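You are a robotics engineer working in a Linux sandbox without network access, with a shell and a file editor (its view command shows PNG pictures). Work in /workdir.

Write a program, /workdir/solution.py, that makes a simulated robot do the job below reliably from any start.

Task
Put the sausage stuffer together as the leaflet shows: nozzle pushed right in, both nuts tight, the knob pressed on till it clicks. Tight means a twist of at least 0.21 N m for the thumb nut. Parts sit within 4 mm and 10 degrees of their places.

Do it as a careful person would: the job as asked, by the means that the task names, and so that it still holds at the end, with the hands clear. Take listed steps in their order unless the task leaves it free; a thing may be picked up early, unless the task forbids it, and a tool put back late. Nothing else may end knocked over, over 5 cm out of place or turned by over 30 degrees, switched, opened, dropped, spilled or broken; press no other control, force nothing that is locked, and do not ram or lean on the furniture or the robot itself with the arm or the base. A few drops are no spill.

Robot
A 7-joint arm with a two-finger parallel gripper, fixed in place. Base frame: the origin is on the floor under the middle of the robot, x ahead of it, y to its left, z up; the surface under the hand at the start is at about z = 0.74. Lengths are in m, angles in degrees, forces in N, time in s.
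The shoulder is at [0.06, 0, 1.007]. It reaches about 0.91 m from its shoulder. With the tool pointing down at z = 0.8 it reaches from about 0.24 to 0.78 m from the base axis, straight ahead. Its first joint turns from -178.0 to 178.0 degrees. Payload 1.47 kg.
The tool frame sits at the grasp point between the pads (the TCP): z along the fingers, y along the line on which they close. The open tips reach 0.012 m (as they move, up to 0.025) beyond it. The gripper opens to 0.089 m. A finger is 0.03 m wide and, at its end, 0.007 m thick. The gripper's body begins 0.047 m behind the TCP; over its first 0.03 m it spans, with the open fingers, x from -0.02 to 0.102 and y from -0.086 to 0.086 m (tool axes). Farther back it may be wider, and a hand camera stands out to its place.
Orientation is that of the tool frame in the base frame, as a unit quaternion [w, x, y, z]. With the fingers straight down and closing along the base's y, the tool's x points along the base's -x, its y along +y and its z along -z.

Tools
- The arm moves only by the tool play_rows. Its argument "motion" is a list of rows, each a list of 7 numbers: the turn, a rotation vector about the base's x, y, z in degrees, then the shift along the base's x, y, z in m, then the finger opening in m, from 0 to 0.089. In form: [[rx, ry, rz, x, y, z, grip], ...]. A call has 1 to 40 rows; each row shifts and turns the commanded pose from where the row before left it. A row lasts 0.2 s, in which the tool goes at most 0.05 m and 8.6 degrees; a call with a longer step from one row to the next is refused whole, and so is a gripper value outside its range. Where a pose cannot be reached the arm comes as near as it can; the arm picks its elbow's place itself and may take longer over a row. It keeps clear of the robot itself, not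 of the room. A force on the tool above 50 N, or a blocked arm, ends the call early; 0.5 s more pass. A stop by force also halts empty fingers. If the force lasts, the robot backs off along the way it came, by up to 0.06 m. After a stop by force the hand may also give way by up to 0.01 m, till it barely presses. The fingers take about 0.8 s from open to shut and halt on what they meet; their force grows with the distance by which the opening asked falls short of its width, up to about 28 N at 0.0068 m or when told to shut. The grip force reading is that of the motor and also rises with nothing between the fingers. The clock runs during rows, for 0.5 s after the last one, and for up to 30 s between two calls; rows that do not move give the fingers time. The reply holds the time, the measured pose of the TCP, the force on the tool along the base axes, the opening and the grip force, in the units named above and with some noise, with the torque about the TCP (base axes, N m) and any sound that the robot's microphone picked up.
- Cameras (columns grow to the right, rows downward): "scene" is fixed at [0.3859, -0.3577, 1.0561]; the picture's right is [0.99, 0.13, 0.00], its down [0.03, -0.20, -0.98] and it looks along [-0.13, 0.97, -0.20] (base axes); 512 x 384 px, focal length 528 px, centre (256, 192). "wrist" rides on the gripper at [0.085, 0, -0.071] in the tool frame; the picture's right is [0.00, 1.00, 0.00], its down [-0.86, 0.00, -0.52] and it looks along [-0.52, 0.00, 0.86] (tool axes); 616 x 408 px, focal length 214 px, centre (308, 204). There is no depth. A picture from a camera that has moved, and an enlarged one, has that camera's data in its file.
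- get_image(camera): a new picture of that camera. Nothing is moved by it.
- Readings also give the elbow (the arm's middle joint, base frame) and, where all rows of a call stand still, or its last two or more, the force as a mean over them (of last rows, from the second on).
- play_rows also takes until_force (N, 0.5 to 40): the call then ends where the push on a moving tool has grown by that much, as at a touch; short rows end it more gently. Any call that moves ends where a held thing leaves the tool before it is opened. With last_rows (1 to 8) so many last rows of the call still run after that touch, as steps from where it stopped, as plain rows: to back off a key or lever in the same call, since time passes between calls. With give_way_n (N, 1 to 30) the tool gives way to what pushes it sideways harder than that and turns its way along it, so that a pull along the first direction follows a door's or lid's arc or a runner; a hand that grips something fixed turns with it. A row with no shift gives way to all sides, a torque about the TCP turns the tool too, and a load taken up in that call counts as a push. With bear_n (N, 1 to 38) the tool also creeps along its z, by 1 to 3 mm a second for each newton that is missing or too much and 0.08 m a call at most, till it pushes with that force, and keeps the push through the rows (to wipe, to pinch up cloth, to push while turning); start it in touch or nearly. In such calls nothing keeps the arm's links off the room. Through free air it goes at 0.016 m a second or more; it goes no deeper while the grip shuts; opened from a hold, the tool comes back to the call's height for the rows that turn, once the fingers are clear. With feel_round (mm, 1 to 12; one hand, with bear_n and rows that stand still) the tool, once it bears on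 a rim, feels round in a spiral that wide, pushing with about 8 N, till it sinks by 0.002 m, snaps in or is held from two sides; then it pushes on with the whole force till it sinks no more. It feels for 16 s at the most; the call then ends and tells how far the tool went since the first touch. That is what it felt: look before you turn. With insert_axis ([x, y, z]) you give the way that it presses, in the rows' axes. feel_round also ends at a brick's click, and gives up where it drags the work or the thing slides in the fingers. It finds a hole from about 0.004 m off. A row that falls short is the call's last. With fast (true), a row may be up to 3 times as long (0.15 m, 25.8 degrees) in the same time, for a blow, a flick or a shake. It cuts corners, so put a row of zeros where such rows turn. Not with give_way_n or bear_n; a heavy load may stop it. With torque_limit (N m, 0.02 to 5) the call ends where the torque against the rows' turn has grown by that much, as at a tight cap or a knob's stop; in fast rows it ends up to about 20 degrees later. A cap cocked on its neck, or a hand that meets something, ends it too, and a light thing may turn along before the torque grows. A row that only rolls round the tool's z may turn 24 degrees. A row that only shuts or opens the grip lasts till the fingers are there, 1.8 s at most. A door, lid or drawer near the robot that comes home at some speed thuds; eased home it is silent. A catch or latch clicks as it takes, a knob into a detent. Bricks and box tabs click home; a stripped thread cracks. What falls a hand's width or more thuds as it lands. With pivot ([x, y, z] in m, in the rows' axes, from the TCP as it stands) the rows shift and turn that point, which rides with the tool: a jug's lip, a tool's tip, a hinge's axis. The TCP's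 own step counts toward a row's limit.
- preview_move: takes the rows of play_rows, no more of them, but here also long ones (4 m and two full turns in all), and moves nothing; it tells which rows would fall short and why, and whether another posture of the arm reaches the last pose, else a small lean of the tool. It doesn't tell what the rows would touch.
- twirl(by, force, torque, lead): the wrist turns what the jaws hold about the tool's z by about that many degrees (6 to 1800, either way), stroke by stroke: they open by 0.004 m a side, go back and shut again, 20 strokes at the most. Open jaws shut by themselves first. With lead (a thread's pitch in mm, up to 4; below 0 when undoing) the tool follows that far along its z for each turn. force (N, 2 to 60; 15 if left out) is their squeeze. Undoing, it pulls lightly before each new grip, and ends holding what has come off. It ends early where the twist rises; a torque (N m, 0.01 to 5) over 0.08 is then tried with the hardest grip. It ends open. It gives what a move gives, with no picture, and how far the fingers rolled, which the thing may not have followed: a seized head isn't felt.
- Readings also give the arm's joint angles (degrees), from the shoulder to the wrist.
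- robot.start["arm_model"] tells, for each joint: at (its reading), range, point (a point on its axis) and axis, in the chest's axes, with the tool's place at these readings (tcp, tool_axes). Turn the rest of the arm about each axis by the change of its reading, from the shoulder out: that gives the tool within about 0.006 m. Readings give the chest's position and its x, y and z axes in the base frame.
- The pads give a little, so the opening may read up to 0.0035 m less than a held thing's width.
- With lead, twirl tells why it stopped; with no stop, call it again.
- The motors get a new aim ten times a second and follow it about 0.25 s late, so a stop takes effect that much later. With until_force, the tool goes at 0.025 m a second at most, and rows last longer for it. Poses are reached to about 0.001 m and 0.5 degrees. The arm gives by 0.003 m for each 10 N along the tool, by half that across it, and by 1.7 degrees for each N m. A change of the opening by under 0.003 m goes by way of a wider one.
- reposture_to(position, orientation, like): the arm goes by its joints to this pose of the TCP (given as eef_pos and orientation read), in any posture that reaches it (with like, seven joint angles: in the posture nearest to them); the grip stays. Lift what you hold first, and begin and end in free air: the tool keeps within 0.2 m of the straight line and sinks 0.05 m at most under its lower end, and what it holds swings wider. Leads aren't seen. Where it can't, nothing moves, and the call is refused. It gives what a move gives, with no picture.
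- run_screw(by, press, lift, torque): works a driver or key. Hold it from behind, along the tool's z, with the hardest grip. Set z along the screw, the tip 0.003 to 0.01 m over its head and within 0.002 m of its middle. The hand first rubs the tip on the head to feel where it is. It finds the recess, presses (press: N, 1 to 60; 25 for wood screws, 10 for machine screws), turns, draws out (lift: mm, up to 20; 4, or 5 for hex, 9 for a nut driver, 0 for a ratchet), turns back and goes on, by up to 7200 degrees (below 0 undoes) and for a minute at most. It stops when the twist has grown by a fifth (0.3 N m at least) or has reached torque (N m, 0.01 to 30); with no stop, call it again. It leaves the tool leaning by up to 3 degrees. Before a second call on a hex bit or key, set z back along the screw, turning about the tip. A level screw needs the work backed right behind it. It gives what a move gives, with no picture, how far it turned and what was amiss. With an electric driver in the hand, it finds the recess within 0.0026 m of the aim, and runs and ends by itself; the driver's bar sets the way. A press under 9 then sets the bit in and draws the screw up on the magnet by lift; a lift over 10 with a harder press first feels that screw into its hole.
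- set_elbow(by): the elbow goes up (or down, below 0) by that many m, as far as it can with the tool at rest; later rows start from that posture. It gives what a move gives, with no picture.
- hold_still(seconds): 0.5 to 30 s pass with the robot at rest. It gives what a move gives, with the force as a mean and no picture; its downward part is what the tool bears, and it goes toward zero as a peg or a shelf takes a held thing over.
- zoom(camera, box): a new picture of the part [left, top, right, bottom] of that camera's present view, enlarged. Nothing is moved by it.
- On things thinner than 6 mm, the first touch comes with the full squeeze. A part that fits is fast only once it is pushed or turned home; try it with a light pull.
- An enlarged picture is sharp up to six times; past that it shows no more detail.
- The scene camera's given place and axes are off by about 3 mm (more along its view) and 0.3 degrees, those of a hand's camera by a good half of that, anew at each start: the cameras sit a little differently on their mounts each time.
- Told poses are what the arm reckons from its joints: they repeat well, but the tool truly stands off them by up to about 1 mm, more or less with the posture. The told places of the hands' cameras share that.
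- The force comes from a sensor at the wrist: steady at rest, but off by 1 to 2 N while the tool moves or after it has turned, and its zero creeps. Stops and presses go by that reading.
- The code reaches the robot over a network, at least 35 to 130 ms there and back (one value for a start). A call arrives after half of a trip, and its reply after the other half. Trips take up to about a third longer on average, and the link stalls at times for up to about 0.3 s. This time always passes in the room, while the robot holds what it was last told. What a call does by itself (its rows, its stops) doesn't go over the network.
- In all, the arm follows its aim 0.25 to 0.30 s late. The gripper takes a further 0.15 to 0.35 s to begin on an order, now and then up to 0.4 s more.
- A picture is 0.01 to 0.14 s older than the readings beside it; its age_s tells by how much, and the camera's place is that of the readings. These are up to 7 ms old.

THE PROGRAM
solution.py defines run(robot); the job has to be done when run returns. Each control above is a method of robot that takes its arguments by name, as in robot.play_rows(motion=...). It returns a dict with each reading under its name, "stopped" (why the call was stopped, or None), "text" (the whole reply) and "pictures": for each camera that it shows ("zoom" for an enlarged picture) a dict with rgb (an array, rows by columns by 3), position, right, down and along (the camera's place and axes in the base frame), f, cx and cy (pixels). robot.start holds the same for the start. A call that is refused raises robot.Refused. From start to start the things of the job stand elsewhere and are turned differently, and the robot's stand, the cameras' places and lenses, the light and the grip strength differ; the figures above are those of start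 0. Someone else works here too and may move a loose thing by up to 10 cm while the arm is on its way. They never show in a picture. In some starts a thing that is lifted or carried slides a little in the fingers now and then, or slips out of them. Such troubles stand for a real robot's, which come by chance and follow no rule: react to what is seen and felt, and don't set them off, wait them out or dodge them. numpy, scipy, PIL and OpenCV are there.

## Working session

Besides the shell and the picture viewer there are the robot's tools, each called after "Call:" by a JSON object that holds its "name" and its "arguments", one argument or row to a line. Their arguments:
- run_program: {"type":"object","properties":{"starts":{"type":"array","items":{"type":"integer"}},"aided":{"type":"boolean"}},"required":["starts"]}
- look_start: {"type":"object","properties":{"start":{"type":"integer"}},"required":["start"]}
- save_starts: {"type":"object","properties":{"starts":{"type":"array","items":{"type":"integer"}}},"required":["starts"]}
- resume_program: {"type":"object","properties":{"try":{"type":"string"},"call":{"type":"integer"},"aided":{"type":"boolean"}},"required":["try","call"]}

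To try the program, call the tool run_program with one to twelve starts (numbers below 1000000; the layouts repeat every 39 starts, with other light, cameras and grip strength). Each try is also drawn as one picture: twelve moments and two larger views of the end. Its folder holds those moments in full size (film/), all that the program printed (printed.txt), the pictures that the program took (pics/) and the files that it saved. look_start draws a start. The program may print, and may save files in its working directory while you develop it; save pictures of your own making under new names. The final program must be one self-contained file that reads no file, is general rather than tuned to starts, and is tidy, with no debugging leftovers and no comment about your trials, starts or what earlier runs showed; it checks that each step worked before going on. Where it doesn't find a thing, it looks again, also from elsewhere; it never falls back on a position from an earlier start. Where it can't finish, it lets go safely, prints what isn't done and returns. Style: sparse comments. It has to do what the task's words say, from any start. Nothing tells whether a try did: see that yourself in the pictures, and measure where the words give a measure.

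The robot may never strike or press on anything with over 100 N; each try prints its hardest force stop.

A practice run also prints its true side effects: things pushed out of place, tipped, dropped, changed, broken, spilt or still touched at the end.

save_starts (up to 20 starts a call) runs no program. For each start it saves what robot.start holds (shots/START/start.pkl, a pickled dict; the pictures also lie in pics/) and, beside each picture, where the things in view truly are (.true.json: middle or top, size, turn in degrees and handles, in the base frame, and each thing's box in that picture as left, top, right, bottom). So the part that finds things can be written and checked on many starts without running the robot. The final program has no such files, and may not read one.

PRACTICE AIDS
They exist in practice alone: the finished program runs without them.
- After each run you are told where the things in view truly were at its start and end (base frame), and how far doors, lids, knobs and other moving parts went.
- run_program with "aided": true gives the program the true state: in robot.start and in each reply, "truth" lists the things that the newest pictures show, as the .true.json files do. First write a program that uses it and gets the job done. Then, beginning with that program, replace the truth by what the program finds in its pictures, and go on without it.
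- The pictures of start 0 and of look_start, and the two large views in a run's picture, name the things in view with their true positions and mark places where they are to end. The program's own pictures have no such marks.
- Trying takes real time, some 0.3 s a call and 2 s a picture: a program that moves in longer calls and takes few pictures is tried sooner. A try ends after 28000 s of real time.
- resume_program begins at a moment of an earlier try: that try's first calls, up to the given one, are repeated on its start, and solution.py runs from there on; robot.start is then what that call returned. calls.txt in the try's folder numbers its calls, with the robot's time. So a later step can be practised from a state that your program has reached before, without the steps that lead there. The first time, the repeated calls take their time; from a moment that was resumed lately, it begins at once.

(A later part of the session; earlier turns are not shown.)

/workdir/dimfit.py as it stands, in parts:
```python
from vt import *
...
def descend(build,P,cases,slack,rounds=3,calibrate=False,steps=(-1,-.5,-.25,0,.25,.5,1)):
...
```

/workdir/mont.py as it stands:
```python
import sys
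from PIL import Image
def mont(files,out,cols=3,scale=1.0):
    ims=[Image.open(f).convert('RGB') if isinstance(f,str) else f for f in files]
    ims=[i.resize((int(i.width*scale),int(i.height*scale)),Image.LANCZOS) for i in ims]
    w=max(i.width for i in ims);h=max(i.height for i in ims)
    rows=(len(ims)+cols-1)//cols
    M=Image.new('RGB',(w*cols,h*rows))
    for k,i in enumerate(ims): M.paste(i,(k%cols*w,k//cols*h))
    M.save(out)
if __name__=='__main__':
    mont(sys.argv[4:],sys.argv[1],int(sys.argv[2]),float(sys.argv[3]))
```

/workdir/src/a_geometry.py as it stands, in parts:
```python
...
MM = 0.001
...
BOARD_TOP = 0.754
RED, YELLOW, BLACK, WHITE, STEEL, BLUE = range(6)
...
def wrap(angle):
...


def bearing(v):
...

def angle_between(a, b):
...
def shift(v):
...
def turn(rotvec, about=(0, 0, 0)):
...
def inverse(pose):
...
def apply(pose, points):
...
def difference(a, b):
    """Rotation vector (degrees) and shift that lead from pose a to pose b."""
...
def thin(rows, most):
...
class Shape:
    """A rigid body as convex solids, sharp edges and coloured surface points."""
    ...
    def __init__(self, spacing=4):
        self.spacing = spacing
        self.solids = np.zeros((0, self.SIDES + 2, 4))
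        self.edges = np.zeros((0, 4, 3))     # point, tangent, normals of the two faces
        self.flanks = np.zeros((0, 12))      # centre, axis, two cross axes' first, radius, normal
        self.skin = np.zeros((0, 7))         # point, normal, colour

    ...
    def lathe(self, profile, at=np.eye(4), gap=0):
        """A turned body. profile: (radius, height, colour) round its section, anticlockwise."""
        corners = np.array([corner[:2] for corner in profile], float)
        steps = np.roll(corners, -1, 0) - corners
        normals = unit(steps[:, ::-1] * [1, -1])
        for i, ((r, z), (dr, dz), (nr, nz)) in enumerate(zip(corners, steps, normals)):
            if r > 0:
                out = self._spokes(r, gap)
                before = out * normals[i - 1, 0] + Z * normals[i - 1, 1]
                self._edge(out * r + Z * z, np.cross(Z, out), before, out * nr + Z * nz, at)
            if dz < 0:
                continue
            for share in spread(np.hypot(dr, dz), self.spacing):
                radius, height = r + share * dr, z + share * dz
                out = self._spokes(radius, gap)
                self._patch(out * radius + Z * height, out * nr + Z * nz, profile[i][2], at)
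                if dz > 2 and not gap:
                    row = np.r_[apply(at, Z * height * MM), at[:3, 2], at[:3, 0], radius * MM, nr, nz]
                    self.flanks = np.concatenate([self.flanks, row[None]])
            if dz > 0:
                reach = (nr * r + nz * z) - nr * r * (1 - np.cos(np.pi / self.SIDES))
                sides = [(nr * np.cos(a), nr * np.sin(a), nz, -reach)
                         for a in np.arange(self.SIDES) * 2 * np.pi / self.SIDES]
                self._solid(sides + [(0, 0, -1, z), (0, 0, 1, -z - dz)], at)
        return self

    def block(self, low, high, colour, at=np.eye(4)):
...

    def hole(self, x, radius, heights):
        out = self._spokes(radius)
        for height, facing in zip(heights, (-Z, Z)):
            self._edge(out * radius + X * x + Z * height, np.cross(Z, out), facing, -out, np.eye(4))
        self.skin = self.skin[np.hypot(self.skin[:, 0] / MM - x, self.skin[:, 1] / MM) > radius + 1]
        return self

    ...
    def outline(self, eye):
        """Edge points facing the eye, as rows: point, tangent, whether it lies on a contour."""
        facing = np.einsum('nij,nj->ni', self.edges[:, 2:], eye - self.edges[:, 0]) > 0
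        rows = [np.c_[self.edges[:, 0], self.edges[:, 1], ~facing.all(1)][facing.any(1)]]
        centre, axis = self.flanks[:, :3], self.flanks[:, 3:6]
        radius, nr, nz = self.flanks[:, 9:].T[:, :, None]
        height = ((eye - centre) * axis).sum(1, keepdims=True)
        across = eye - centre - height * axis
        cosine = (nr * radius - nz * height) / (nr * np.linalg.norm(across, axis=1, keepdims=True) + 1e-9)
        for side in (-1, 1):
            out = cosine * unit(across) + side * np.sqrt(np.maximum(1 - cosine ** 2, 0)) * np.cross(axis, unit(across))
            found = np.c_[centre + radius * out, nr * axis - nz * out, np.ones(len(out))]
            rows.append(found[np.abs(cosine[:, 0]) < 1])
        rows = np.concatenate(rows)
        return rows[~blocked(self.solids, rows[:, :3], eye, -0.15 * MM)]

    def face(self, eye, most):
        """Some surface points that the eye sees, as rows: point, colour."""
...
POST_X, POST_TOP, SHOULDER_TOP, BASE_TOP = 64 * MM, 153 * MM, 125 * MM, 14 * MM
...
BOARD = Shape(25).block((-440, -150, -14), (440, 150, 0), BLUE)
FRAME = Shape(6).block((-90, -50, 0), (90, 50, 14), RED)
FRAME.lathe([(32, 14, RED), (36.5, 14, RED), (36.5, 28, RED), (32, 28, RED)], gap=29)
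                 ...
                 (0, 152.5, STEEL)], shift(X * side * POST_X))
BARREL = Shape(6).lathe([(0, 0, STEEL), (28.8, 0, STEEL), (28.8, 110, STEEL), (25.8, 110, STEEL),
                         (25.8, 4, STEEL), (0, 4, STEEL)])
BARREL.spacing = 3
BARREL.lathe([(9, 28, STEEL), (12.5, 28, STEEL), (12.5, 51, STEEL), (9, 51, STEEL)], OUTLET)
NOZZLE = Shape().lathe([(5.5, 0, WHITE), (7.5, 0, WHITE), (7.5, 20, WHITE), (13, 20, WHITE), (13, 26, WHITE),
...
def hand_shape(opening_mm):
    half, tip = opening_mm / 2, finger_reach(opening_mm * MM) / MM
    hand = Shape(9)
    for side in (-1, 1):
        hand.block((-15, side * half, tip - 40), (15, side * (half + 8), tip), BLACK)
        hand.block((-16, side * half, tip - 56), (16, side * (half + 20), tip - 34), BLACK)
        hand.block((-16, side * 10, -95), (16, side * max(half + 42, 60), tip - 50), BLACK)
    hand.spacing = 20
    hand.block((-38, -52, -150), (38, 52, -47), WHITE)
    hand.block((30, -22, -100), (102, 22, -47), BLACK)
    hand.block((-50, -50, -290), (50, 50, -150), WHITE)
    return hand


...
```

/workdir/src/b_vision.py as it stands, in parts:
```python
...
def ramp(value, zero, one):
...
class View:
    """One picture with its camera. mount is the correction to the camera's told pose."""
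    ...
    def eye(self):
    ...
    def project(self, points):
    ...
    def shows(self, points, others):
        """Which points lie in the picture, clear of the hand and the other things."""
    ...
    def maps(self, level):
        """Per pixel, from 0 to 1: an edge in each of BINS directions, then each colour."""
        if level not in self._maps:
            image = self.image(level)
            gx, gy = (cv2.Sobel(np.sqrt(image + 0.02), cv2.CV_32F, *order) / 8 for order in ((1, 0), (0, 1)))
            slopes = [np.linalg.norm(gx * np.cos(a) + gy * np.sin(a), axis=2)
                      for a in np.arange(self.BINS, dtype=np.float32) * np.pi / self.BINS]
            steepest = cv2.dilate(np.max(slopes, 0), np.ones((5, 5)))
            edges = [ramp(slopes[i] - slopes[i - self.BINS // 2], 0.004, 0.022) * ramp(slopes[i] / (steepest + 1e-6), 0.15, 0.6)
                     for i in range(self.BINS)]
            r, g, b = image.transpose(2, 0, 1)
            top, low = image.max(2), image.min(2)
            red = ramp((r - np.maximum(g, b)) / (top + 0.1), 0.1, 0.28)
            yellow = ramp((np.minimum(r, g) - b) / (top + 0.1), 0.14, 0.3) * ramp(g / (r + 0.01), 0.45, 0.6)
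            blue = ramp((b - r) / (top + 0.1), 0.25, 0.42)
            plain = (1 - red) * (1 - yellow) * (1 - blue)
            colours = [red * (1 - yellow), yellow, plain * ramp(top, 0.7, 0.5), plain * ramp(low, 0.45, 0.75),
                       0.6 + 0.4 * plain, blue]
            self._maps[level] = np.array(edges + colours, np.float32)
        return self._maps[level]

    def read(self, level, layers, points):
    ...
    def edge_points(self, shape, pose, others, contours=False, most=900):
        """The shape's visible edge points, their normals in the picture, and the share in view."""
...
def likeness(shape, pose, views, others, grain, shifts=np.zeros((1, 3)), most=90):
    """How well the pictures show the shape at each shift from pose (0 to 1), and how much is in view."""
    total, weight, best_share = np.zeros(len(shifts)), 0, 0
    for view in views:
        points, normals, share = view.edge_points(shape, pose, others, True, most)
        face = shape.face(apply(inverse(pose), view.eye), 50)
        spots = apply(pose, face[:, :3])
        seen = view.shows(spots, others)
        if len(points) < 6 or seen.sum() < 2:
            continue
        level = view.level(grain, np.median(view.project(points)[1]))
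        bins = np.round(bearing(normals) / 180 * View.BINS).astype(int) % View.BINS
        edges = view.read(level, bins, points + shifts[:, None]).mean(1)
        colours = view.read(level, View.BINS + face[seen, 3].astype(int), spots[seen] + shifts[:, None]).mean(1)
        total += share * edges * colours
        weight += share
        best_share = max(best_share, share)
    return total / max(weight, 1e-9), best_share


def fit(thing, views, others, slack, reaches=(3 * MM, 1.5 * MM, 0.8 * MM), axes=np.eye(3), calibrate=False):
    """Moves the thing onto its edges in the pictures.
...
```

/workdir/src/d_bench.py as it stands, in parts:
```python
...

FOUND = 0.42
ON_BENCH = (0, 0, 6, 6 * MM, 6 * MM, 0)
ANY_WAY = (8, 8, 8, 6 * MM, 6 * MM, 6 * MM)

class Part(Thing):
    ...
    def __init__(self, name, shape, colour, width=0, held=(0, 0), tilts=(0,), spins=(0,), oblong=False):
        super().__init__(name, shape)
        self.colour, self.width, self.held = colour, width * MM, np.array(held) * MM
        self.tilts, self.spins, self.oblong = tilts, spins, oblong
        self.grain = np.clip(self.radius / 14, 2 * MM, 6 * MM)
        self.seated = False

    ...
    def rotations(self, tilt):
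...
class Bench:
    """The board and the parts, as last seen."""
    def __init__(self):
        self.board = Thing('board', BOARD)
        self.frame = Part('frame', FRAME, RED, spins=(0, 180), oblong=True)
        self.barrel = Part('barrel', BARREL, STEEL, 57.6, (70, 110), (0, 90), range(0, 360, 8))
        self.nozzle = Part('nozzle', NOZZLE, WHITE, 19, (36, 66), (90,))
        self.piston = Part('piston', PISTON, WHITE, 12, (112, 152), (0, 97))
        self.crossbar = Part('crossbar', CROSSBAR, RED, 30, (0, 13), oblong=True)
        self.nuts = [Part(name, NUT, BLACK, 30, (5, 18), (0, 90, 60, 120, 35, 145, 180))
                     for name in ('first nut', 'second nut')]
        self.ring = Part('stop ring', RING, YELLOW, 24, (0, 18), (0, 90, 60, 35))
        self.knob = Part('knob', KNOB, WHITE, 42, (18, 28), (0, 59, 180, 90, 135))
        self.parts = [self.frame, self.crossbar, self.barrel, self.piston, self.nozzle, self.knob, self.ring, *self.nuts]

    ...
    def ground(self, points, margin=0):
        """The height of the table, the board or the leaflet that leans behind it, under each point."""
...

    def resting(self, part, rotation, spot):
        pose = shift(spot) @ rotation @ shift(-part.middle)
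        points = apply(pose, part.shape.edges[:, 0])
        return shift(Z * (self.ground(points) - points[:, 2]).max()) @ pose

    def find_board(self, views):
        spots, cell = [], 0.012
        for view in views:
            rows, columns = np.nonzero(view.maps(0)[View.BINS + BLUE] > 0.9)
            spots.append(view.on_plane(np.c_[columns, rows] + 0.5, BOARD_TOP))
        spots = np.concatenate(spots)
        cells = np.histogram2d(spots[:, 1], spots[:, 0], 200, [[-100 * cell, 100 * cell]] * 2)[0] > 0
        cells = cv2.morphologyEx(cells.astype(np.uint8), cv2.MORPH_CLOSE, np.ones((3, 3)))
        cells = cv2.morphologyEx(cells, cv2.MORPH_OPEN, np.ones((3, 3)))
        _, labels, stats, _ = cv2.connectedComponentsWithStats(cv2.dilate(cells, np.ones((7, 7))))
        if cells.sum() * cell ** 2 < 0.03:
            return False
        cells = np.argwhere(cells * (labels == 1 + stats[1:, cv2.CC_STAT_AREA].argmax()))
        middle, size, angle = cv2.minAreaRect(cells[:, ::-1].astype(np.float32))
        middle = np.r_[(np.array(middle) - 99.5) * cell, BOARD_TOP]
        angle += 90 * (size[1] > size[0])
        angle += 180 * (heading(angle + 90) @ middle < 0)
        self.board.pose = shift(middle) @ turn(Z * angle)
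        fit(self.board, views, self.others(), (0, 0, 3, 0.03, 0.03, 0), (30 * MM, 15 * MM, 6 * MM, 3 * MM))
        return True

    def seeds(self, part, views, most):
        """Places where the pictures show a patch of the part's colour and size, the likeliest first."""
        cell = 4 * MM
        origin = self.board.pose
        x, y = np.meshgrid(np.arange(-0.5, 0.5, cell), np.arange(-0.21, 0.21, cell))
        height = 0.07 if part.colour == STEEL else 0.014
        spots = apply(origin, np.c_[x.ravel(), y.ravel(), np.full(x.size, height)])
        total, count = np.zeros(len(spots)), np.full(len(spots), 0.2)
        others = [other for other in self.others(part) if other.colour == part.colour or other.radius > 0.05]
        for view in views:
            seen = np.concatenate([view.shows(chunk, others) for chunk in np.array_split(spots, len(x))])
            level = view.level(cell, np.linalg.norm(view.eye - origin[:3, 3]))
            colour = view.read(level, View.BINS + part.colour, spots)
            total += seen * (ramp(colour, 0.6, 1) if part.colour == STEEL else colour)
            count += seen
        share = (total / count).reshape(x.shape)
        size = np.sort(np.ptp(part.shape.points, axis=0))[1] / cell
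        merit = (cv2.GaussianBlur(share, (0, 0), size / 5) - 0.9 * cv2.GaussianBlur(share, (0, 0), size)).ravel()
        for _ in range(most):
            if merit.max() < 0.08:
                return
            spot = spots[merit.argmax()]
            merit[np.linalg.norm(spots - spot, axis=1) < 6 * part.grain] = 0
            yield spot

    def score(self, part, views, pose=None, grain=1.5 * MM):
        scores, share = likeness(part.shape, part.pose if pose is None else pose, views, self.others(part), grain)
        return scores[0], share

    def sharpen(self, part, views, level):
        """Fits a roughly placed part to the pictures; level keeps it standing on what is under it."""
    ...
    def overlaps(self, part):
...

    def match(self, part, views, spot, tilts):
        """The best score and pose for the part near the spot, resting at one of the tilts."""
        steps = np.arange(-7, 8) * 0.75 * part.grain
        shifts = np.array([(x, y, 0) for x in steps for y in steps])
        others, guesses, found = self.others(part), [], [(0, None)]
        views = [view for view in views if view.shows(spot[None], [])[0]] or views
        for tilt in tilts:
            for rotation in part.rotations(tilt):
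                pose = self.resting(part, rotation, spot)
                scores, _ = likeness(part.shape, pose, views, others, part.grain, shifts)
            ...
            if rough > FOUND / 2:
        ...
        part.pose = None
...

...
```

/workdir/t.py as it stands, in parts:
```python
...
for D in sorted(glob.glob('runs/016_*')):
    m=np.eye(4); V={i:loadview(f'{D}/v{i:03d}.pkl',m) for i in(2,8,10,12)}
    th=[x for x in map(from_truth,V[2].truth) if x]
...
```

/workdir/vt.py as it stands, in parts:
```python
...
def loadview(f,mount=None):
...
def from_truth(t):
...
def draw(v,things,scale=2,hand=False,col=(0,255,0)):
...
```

View /workdir/tmp/m.png

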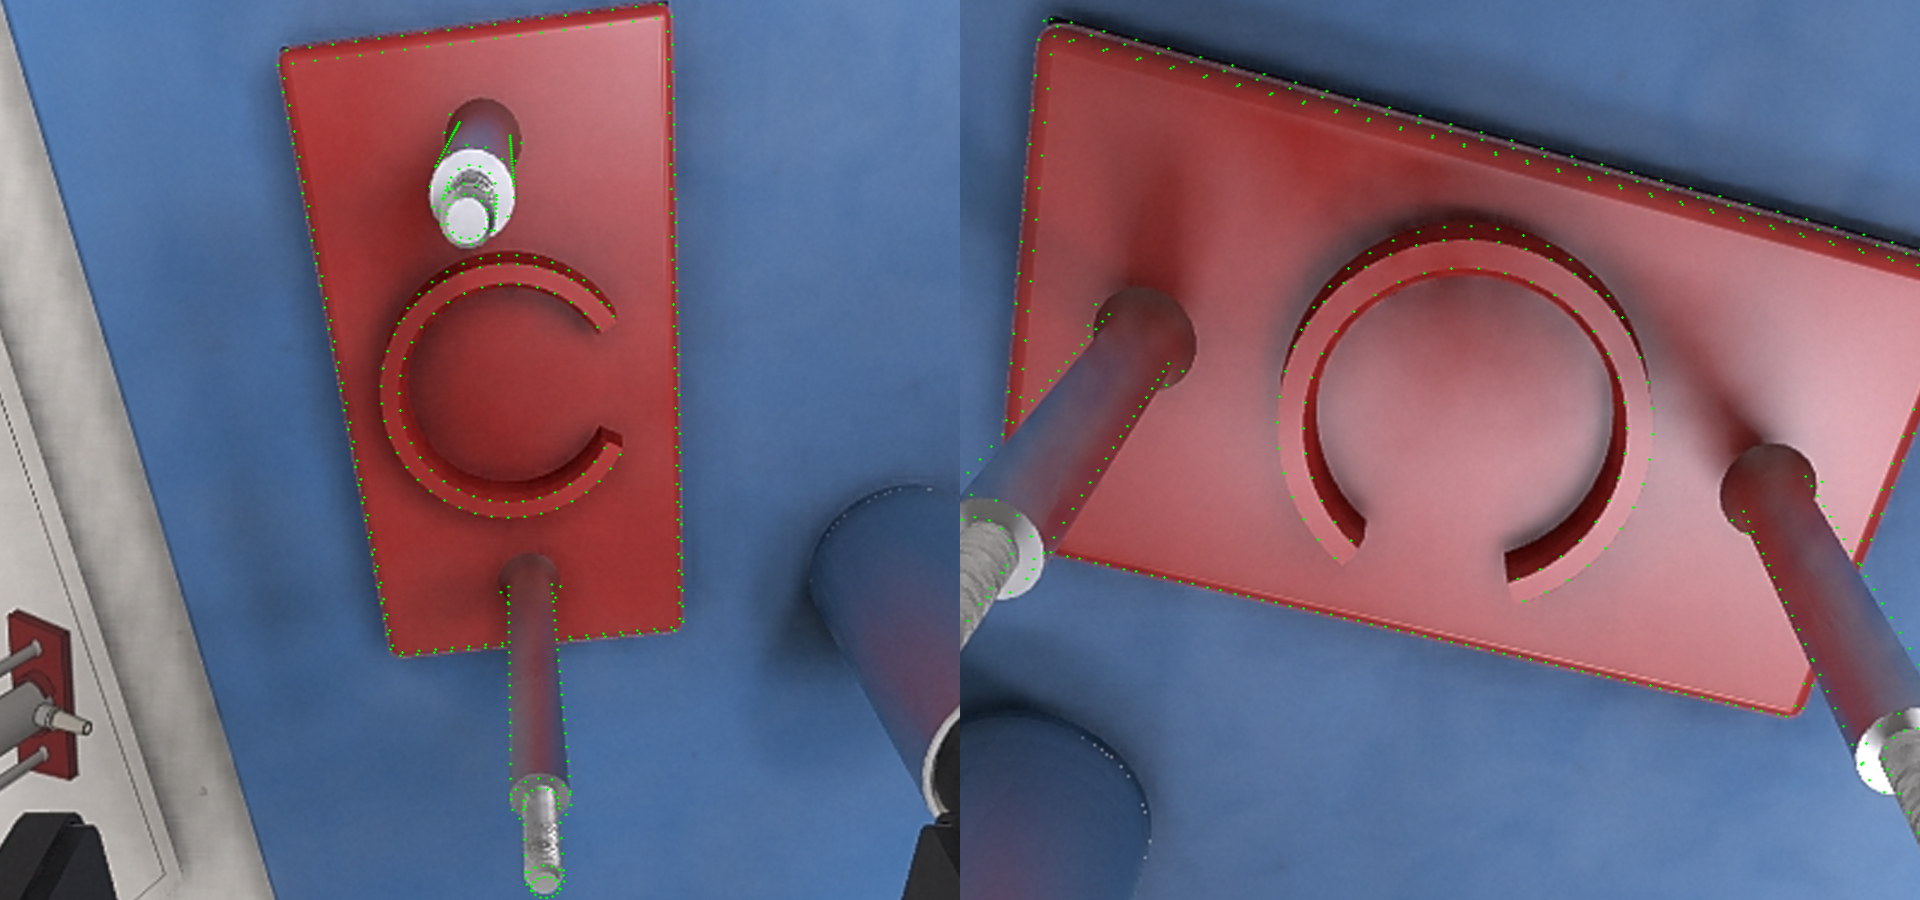

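```bash
cd /workdir && python3 - <<'EOF'
s=open('src/a_geometry.py').read()
a=s.index("FRAME = Shape(6)"); b=s.index("BARREL = Shape")
s=s[:a]+'''FRAME = Shape(11).block((-89.7, -49.8, 0), (89.7, 49.8, 11.5), RED).finer(5)
FRAME.lathe([(31, 14, RED), (36, 14, RED), (36, 27.5, RED), (31, 27.5, RED)], gap=29)
for post_x in (-POST_X, POST_X):
    FRAME.lathe([(0, 14, STEEL), (7, 14, STEEL), (7, 125, STEEL), (4, 125, STEEL), (4, 151, STEEL),
                 (3, 153, STEEL), (0, 153, STEEL)], shift(X * post_x))
'''+s[b:]
s=s.replace('''(25.8, 4, STEEL), (0, 4, STEEL)])
BARREL.spacing = 3
''','''(25.8, 4, STEEL), (0, 4, STEEL)]).finer(3)
''').replace('''    def hole(self''','''    def finer(self, spacing):
        self.spacing = spacing
        return self

    def hole(self''').replace("self.flanks = np.zeros((0, 12))      # centre, axis, two cross axes' first, radius, normal","self.flanks = np.zeros((0, 9))       # centre, axis, radius, normal (outward, along)").replace("at[:3, 2], at[:3, 0], radius","at[:3, 2], radius").replace("self.flanks[:, 9:]","self.flanks[:, 6:]").replace("    hand.spacing = 20\n","    hand.finer(20)\n").replace("finer","sampled")
open('src/a_geometry.py','w').write(s)

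s=open('src/b_vision.py').read()
s=s.replace('''        level = view.level(grain, np.median(view.project(points)[1]))
''','''        depth = np.median(view.project(points)[1])
        level = view.level(max(grain, 0.006 * depth), depth)
''')
open('src/b_vision.py','w').write(s)

s=open('src/d_bench.py').read()
a=s.index("    def seeds"); b=s.index("    def score")
s=s[:a]+'''    def tiles(self, part, views):
        """The middles of the squares of the bench that show the part's colour, the likeliest first."""
        count = round(TILE / (4 * MM))
        x, y = np.meshgrid((np.arange(13 * count) + 0.5) / count - 6.5, (np.arange(5 * count) + 0.5) / count - 2.5)
        height = 0.07 if part.colour == STEEL else 0.014
        spots = apply(self.board.pose, np.c_[x.ravel() * TILE, y.ravel() * TILE, np.full(x.size, height)])
        total, seen_by = np.zeros(len(spots)), np.full(len(spots), 0.2)
        others = [other for other in self.others(part) if other.colour == part.colour]
        for view in views:
            seen = np.concatenate([view.shows(row, others) for row in np.array_split(spots, len(x))])
            level = view.level(4 * MM, np.linalg.norm(view.eye - self.board.centre))
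            colour = view.read(level, View.BINS + part.colour, spots)
            total += seen * (ramp(colour, 0.6, 1) if part.colour == STEEL else colour)
            seen_by += seen
        share = cv2.blur((total / seen_by).reshape(x.shape), (3, 3))
        size = int(np.sort(np.ptp(part.shape.points, axis=0))[1] / (4 * MM)) + 4
        merit = share - 0.7 * cv2.morphologyEx(share, cv2.MORPH_OPEN, np.ones((size, size)))
        merit = merit.reshape(5, count, 13, count).max((1, 3)).ravel()
        middles = spots.reshape(5, count, 13, count, 3).mean((1, 3)).reshape(-1, 3)
        return [middles[i] for i in np.argsort(-merit) if merit[i] > 0.1]

'''+s[b:]
a=s.index("    def match"); 
s=s[:a]+'''    def match(self, part, views, spot, span, tilts):
        """The best score and pose for the part in a square round the spot, resting at one of the tilts."""
        steps = np.linspace(-span / 2, span / 2, int(span / part.grain) + 2)
        spots = spot + np.array([(x, y, 0) for x in steps for y in steps]) @ self.board.pose[:3, :3].T
        spots[:, 2] = np.minimum(self.ground(spots), BOARD_TOP)
        spot = spots.mean(0)
        views = [view for view in views if view.shows(thin(spots, 20), []).any()]
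        others, guesses, found = self.others(part), [], [(0, None)]
        for tilt in tilts:
            for rotation in part.rotations(tilt):
                pose = rotation @ shift(-part.middle)
                pose = shift(spot - Z * apply(pose, part.shape.edges[:, 0])[:, 2].min()) @ pose
                scores, _ = likeness(part.shape, pose, views, others, part.grain, spots - spot, 50)
                guesses.append((scores.max(), tilt, shift(spots[scores.argmax()] - spot) @ pose))
        for rough, tilt, pose in sorted(guesses, key=lambda guess: -guess[0])[:4]:
            if rough > 0.7 * FOUND:
                part.pose = pose
                self.sharpen(part, views, tilt % 180 == 0)
                score, share = self.score(part, views)
                if share > 0.3 and not self.overlaps(part):
                    found.append((score - 0.08 * (tilt != part.tilts[0]), part.pose))
        part.pose = None
        return max(found, key=lambda entry: entry[0])

    def find(self, part, views, near=None):
        """Searches the pictures for the part, everywhere or near a place; True if it is there."""
        part.pose = None
        spots, span = (self.tiles(part, views), TILE) if near is None else ([near], TILE / 2)
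        best = (0, None)
        for tilts, enough in ((part.tilts[:1], 0.7), (part.tilts[1:2], 0.55)):
            for spot in spots:
                if best[0] < enough and tilts:
                    best = max(best, self.match(part, views, spot, span, tilts), key=lambda entry: entry[0])
        if 0.6 * FOUND < best[0] < 0.7 or best[0] >= 0.7 and abs(angle_between(best[1][:3, 2], Z) - part.tilts[0]) > 5:
            closer = self.match(part, views, apply(best[1], part.middle), 6 * part.grain, part.tilts)
            best = max(best, closer, key=lambda entry: entry[0])
        if best[0] > FOUND:
            part.pose = best[1]
        return part.pose is not None
'''
a=s.index("    def resting"); b=s.index("    def find_board"); s=s[:a]+s[b:]
s=s.replace("FOUND = 0.42\n","FOUND = 0.42\nTILE = 0.08\n").replace("self.radius / 14, 2 * MM","self.radius / 14, 2.5 * MM")
open('src/d_bench.py','w').write(s)
EOF
cat > t_survey.py <<'EOF'
from vt import *
ims=[]
for D in sorted(glob.glob(sys.argv[1])):
    m=np.eye(4); V={i:loadview(f'{D}/v{i:03d}.pkl',m) for i in(2,4,6,8,10,12,13)}
    tr={(t['name'],tuple(t['centre'])):t for v in V.values() for t in v.truth}.values()
    b=Bench(); b.find_board([V[2]]); b.find(b.frame,[V[2]])
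    cal=[V[8],V[10],V[12]]
    b.sharpen(b.frame,cal,True)
    fit(b.frame,cal,[],ON_BENCH,(4*MM,3*MM,1.5*MM,0.8*MM),calibrate=True)
    print(D,'mount',np.round(difference(np.eye(4),m)[0],2),np.round(m[:3,3]*1000,1))
    views=[V[i] for i in(2,4,6,13)]
    b.find_board(views)
    out=[]
    for p in b.parts:
        t0=time.time()
        if p is not b.frame: b.find(p,views)
        if p.pose is None: out.append(p.name+' LOST'+f' {time.time()-t0:.0f}s'); continue
        t=min([t for t in tr if t['name'].split()[-1]==p.name.split()[-1]],key=lambda t:np.linalg.norm(t['centre']-p.centre))
        yaw=bearing(p.pose[:3,0])-t['yaw']
        out.append(f"{p.name[-6:]} {np.round((p.centre-t['centre'])*1000).astype(int)} s{b.score(p,views)[0]:.2f} tl{p.tilt:.0f}/{t['tilt']}"+(f" y{wrap(yaw):.1f}" if p.name in('frame','barrel','crossbar','nozzle') else '')+f' {time.time()-t0:.0f}s')
    print('   ',' | '.join(out))
    ims+=[draw(V[4],b.others(),1),draw(V[6],b.others(),1)]
mont(ims,'tmp/m.png',4,0.8)
EOF
python3 t_survey.py 'runs/016_*'
```

```text
runs/016_start0 mount [-0.11  0.09  0.05] [-0.  -0.6 -1.7]
    frame [1 1 1] s0.72 tl0/0 y-0.1 0s | ossbar [0 1 0] s0.87 tl0/0 y0.1 0s | barrel [1 1 0] s0.62 tl0/0 y-0.3 6s | piston [0 0 1] s0.79 tl0/0 0s | nozzle [0 1 1] s0.87 tl89/90 y0.2 1s | knob [0 0 0] s0.69 tl0/0 2s | p ring [0 0 0] s0.52 tl0/0 2s | st nut [0 1 0] s0.61 tl0/0 2s | second nut LOST 16s
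runs/016_start1 mount [-0.02  0.11  0.05] [ 0.6 -1.8 -0.8]
    frame [-1  1  0] s0.70 tl0/0 y0.0 0s | ossbar [-1  2  0] s0.87 tl0/0 y-0.1 1s | barrel [-1  0  0] s0.62 tl0/0 y0.4 5s | piston [-1  1  1] s0.81 tl0/0 0s | nozzle [-1  1  1] s0.83 tl89/90 y0.3 3s | knob [-1  1  0] s0.55 tl0/0 18s | p ring [-1  1  0] s0.69 tl0/0 1s | st nut [-1  1  0] s0.64 tl0/0 1s | nd nut [-1  2  0] s0.56 tl0/0 1s
runs/016_start11 mount [-0.2   0.17  0.1 ] [-0.5  0.2 -1.5]
    frame [1 0 0] s0.63 tl0/0 y-0.1 0s | ossbar [1 1 0] s0.63 tl0/0 y0.3 3s | barrel [2 1 0] s0.56 tl0/0 y-0.7 4s | piston [1 2 1] s0.80 tl0/0 0s | nozzle [ 1 -1  2] s0.84 tl90/90 y0.2 1s | knob [1 1 0] s0.75 tl0/0 1s | p ring [1 1 0] s0.65 tl0/0 1s | st nut [1 1 0] s0.56 tl0/0 1s | nd nut [1 1 0] s0.56 tl0/0 1s
runs/016_start17 mount [-0.05 -0.02 -0.01] [ 0.7 -1.6 -0.8]
    frame [-2  1  0] s0.72 tl0/0 y0.2 0s | ossbar [-1  1  0] s0.74 tl0/0 y-0.5 1s | barrel [ 99 211 -27] s0.73 tl93/0 y64.6 6s | piston [-2  1  1] s0.78 tl0/0 0s | nozzle [-3  0  2] s0.83 tl89/90 y0.5 2s | knob [-1  1  0] s0.60 tl0/0 2s | p ring [-4 -1  0] s0.58 tl60/90 1s | st nut [-2  1  0] s0.85 tl0/0 0s | nd nut [-2  1 -2] s0.52 tl61/56 13s
runs/016_start18 mount [-0.19 -0.03 -0.04] [1.1 1.8 3. ]
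    frame [ 0 -1  0] s0.73 tl0/0 y-0.0 0s | ossbar [ 0 -2  0] s0.92 tl0/0 y0.4 1s | barrel [291 285 -36] s0.67 tl87/0 y-27.6 8s | piston [ 0 -2  1] s0.83 tl0/0 0s | nozzle [ 0 -2  2] s0.86 tl89/90 y0.3 0s | knob [ 0 -1  0] s0.56 tl0/0 2s | p ring [ 0 -1  0] s0.86 tl0/0 0s | st nut [ 0 -1  0] s0.85 tl0/0 0s | second nut LOST 11s
runs/016_start19 mount [ 0.01 -0.06 -0.02] [-0.7  0.3 -3.2]
    frame [0 1 1] s0.74 tl0/0 y0.1 0s | ossbar [-1  0  0] s0.82 tl0/0 y179.9 2s | barrel [ 0 -1  0] s0.60 tl0/0 y1.3 5s | piston [-1  0  1] s0.76 tl0/0 0s | nozzle [-1  0  0] s0.81 tl90/90 y0.2 2s | knob [ 241 -202  -13] s0.79 tl56/0 1s | p ring [-1  0  0] s0.86 tl0/0 0s | st nut [-1  0  0] s0.90 tl0/0 0s | nd nut [-1  1  0] s0.55 tl0/0 11s
runs/016_start22 mount [-0.22 -0.04 -0.02] [ 0.1  2.4 -2.4]
    frame [0 1 1] s0.69 tl0/0 y0.1 0s | ossbar [1 1 0] s0.81 tl0/0 y179.6 1s | barrel [0 1 0] s0.64 tl0/0 y-0.9 3s | piston [0 1 1] s0.77 tl0/0 0s | nozzle [0 1 0] s0.81 tl90/90 y-0.1 1s | knob [0 1 0] s0.70 tl0/0 0s | p ring [0 1 0] s0.60 tl0/0 0s | st nut [0 0 0] s0.62 tl0/0 1s | nd nut [-1  1  0] s0.60 tl0/0 1s
runs/016_start3 mount [ 0.01 -0.01  0.02] [-1.3 -0.4 -2.5]
    frame [ 1 -2  1] s0.72 tl0/0 y-0.2 0s | ossbar [ 1 -2  0] s0.81 tl0/0 y-179.9 1s | barrel [ 1 -2  0] s0.59 tl0/0 y-0.3 4s | piston [ 1 -3  1] s0.74 tl0/0 0s | nozzle [ 1 -2  1] s0.77 tl90/90 y-0.0 2s | knob [ 0 -3  0] s0.59 tl0/0 1s | p ring [ 0 -2  0] s0.66 tl0/0 0s | st nut [ 0 -2  0] s0.56 tl0/0 1s | second nut LOST 14s
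```

```bash
cd /workdir && cat > t.py <<'EOF'
from vt import *
ims=[]
for D in sorted(glob.glob('runs/016_*')):
    m=np.eye(4); V={i:loadview(f'{D}/v{i:03d}.pkl',m) for i in(2,4,6,8,10,12,13)}
    tr={(t['name'],tuple(t['centre'])):t for v in V.values() for t in v.truth}.values()
    for t in tr:
        if t['name'].split()[-1] in('nut','ring','knob') and (t['tilt']>5 or D[-2:] in('t1','11','t3')):
            th=from_truth(t); row=[]
            for i in (2,6 if t['name'][-4:]!='ring' or D[-2:]!='17' else 4):
                v=V[i]; u=v.project(th.centre)[0]; h=0.035*v.f/v.project(th.centre)[1]
                ims.append(Image.fromarray(v.raw).crop((u[0]-h,u[1]-h,u[0]+h,u[1]+h)).resize((200,200),Image.BICUBIC))
                if t['tilt']<5:
                    fit(th,[v],[],ON_BENCH)
                    p,n,sh=v.edge_points(th.shape,th.pose,[],True,90)
                    if len(p)<6: continue
                    d=np.median(v.project(p)[1]); L=v.level(max(.0015,.006*d),d)
                    e=v.read(L,np.round(bearing(n)/180*8).astype(int)%8,p).mean()
                    f=th.shape.face(apply(inverse(th.pose),v.eye),50); c=v.read(L,8+f[:,3].astype(int),apply(th.pose,f[:,:3])).mean()
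                    row.append((i,L,round(float(e),2),round(float(c),2)))
            print(D[-7:],t['name'],t['tilt'],row)
mont(ims,'tmp/m.png',8,1)
EOF
python3 t.py
```

```text
_start0 thumb nut 90 []
_start1 stop ring 0 [(2, 0, 0.79, 0.8), (6, 1, 0.78, 0.86)]
_start1 thumb nut 0 [(2, 0, 0.97, 0.49), (6, 1, 0.87, 0.85)]
_start1 thumb nut 0 [(2, 0, 0.96, 0.5), (6, 1, 0.93, 0.68)]
_start1 palm knob 0 [(2, 0, 0.68, 0.87), (6, 1, 0.69, 0.89)]
start11 stop ring 0 [(2, 0, 0.76, 0.8), (6, 1, 0.81, 0.76)]
start11 thumb nut 0 [(2, 0, 0.94, 0.52), (6, 1, 0.91, 0.64)]
start11 thumb nut 0 [(2, 0, 0.98, 0.72), (6, 1, 0.95, 0.41)]
start11 palm knob 0 [(2, 0, 0.8, 0.88), (6, 1, 0.98, 0.91)]
start17 stop ring 90 []
start17 thumb nut 56 []
start18 thumb nut 90 []
_start3 stop ring 0 [(2, 0, 0.85, 0.71), (6, 1, 0.88, 0.77)]
_start3 thumb nut 57 []
_start3 thumb nut 0 [(2, 0, 0.95, 0.64), (6, 1, 0.91, 0.53)]
_start3 palm knob 0 [(2, 0, 0.79, 0.84), (6, 1, 0.56, 0.88)]
```

View /workdir/tmp/m.png

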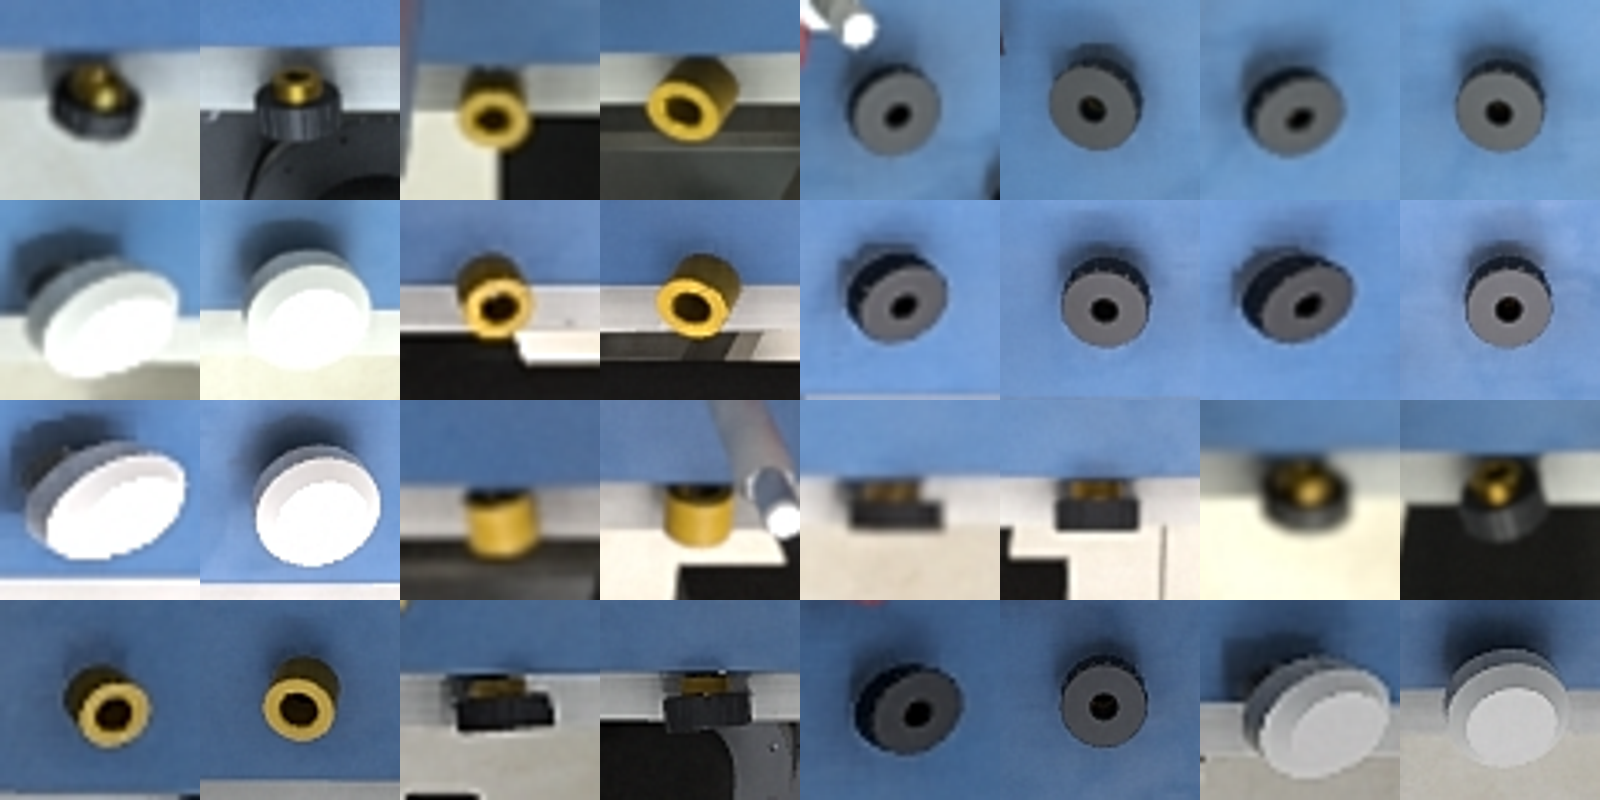

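```bash
cd /workdir && sed -i 's/plain \* ramp(top, 0.7, 0.5), plain \* ramp(low, 0.45, 0.75)/plain * ramp(top, 0.95, 0.72), plain * ramp(low, 0.45, 0.75)/' src/b_vision.py && cat > t.py <<'EOF'
from dimfit import *
# calibrate run 005
D='runs/005_start4/'; m=np.eye(4)
v0=loadview(D+'ov.pkl',m); things=[x for x in map(from_truth,v0.truth) if x and x.name!='board']
G={t.name:t for t in things}
Z5={n:loadview(D+n+'_z.pkl',m) for n in ['frame','barrel','nozzle','piston','crossbar','nut','ring','knob']}
for it in range(3):
  for n,vs in (('frame',[Z5['frame'],Z5['barrel'],Z5['piston'],v0]),):
    fit(G[n],vs,[t for t in things if t is not G[n]],(0,0,1,.0003,.0003,0),(4*MM,2*MM,1*MM),calibrate=True)
print(np.round(m[:3,3]*1000,1),np.round(difference(np.eye(4),m)[0],2))
C={}
for n,v in Z5.items():
    th=min([t for t in things if t.name==n],key=lambda t:np.linalg.norm(v.project(t.centre)[0]-v.size/2))
    C.setdefault(n,[]).extend([(th,[v],[t for t in things if t is not th])]*3)
for D in sorted(glob.glob('runs/016_*')):
    m=np.eye(4); V={i:loadview(f'{D}/v{i:03d}.pkl',m) for i in(2,4,6,8,10,12,13)}
    tr=list({(t['name'],tuple(t['centre'])):t for v in V.values() for t in v.truth}.values())
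    ths=[(from_truth(t),t) for t in tr]; ths=[(a,t) for a,t in ths if a and a.name!='board']
    f=[a for a,t in ths if a.name=='frame'][0]
    fit(f,[V[8],V[10],V[12]],[],ON_BENCH,(4*MM,3*MM,1.5*MM,0.8*MM),calibrate=True)
    for a,t in ths:
        key=a.name
        if a.name in('nut','ring') and t['tilt']>5:
            a.pose=shift(t['centre'])@turn(Z*bearing(f.pose[:3,0]))@turn(X*t['tilt'])@shift(-a.middle); key+='T'
        C.setdefault(key,[]).append((a,[V[i] for i in(4,6,8,10,12)],[o for o,_ in ths if o is not a]))
S=STEEL;W=WHITE;B=BLACK;Yl=YELLOW
descend(lambda p:Shape(2).lathe([(p['h'],0,Yl),(p['rb'],0,Yl),(p['rb'],p['zb'],B),(p['r'],p['zb'],B),(p['r'],18,B),(p['h'],18,B)]),dict(h=4.5,rb=9,zb=7.5,r=15),C['nutT'],ANY_WAY)
descend(lambda p:Shape(2).lathe([(p['h'],0,Yl),(9,0,Yl),(9,p['zb'],B),(p['r'],p['zb'],B),(p['r'],18,B),(p['h'],18,B)]),dict(h=4.5,zb=7.5,r=15),C['nut'],ON_BENCH,2)
descend(lambda p:Shape(2).lathe([(p['h'],0,Yl),(p['r'],0,Yl),(p['r'],p['z'],Yl),(p['h'],p['z'],Yl)]),dict(h=7,r=12,z=18),C['ring'],ON_BENCH,2)
descend(lambda p:Shape(3).lathe([(4.5,0,W),(10,0,W),(10,p['a'],W),(p['r'],p['a'],W),(p['r'],p['b'],W),(p['t'],34,W),(0,34,W)]),dict(a=18,r=21,b=28,t=15),C['knob'],ON_BENCH,2)
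descend(lambda p:Shape(2).lathe([(p['h'],0,W),(p['s'],0,W),(p['s'],p['a'],W),(p['c'],p['a'],W),(p['c'],p['b'],W),(p['r'],p['b'],W),(p['t'],p['L'],W),(p['h'],p['L'],W)]),dict(h=5.5,s=7.5,a=18,c=13,b=24,r=10,t=7.5,L=88),C['nozzle'],(3,3,3,.005,.005,.001),3)
descend(lambda p:Shape(4).lathe([(0,0,W),(p['R'],0,S),(p['R'],p['d'],W),(p['r'],p['d'],S),(p['r'],p['s'],S),(p['t'],p['s'],S),(p['t'],p['u'],S),(p['v'],167,S),(0,167,S)]),dict(R=25,d=18,r=6,s=154,t=4.2,u=165.5,v=3.3),C['piston'],ON_BENCH,3)
descend(lambda p:Shape(4).lathe([(0,0,S),(p['R'],0,S),(p['R'],p['h'],S),(p['r'],p['h'],S),(p['r'],4,S),(0,4,S)]).sampled(2).lathe([(p['i'],28,S),(p['o'],28,S),(p['o'],p['e'],S),(p['i'],p['e'],S)],shift(Z*p['z']*MM)@turn(X*90)),dict(R=28.8,h=110,r=25.8,i=9,o=12.5,e=51,z=20),C['barrel'],ON_BENCH,3)
descend(lambda p:Shape(3).block((-p['x'],-p['y'],0),(p['x'],p['y'],p['z']),RED).hole(-p['d'],p['a'],(0,p['z'])).hole(0,p['b'],(0,p['z'])).hole(p['d'],p['a'],(0,p['z'])),dict(x=80,y=15,z=13,d=64,a=5,b=7),C['crossbar'],ON_BENCH,2)
EOF
time python3 t.py
```

```text
[-1.9 -1.8  1.8] [-0.05  0.11  0.07]
{'h': 4.5, 'rb': 8, 'zb': 7.5, 'r': 14.75} 0.477
{'h': 3.5, 'rb': 8, 'zb': 7.5, 'r': 14.75} 0.494
{'h': 2.5, 'rb': 8, 'zb': 7.5, 'r': 14.75} 0.501
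{'h': 4.0, 'zb': 7.25, 'r': 15} 0.635
{'h': 4.0, 'zb': 7.25, 'r': 15} 0.635
{'h': 6.5, 'r': 12, 'z': 17.75} 0.639
{'h': 6.5, 'r': 12, 'z': 17.5} 0.654
{'a': 17.75, 'r': 21, 'b': 28.25, 't': 15} 0.644
{'a': 17.75, 'r': 21, 'b': 28.25, 't': 15} 0.65
{'h': 4.5, 's': 7.75, 'a': 18, 'c': 13, 'b': 24.25, 'r': 10.25, 't': 7.5, 'L': 87.5} 0.636
{'h': 4.25, 's': 7.75, 'a': 18, 'c': 13, 'b': 24.25, 'r': 10.25, 't': 7.5, 'L': 87.5} 0.666
{'h': 4.25, 's': 7.75, 'a': 18, 'c': 13, 'b': 24.25, 'r': 10.25, 't': 7.5, 'L': 87.5} 0.669
{'R': 25.5, 'd': 18, 'r': 6, 's': 154.5, 't': 3.95, 'u': 165.75, 'v': 3.05} 0.642
{'R': 25.5, 'd': 18, 'r': 6, 's': 154.25, 't': 3.95, 'u': 165.75, 'v': 3.05} 0.657
{'R': 25.5, 'd': 18, 'r': 6, 's': 154.25, 't': 3.95, 'u': 165.75, 'v': 3.05} 0.657
{'R': 28.8, 'h': 109.75, 'r': 25.55, 'i': 9.25, 'o': 12.0, 'e': 51.25, 'z': 19.75} 0.519
{'R': 28.8, 'h': 109.75, 'r': 25.3, 'i': 9.25, 'o': 12.0, 'e': 51.5, 'z': 19.75} 0.554
{'R': 28.8, 'h': 109.75, 'r': 25.3, 'i': 9.25, 'o': 12.0, 'e': 51.5, 'z': 19.5} 0.568
{'x': 80, 'y': 15, 'z': 13, 'd': 64, 'a': 5, 'b': 7} 0.565
{'x': 80, 'y': 15, 'z': 13, 'd': 64, 'a': 4, 'b': 7} 0.565
real	0m28.944s
user	0m28.789s
sys	0m0.308s
```

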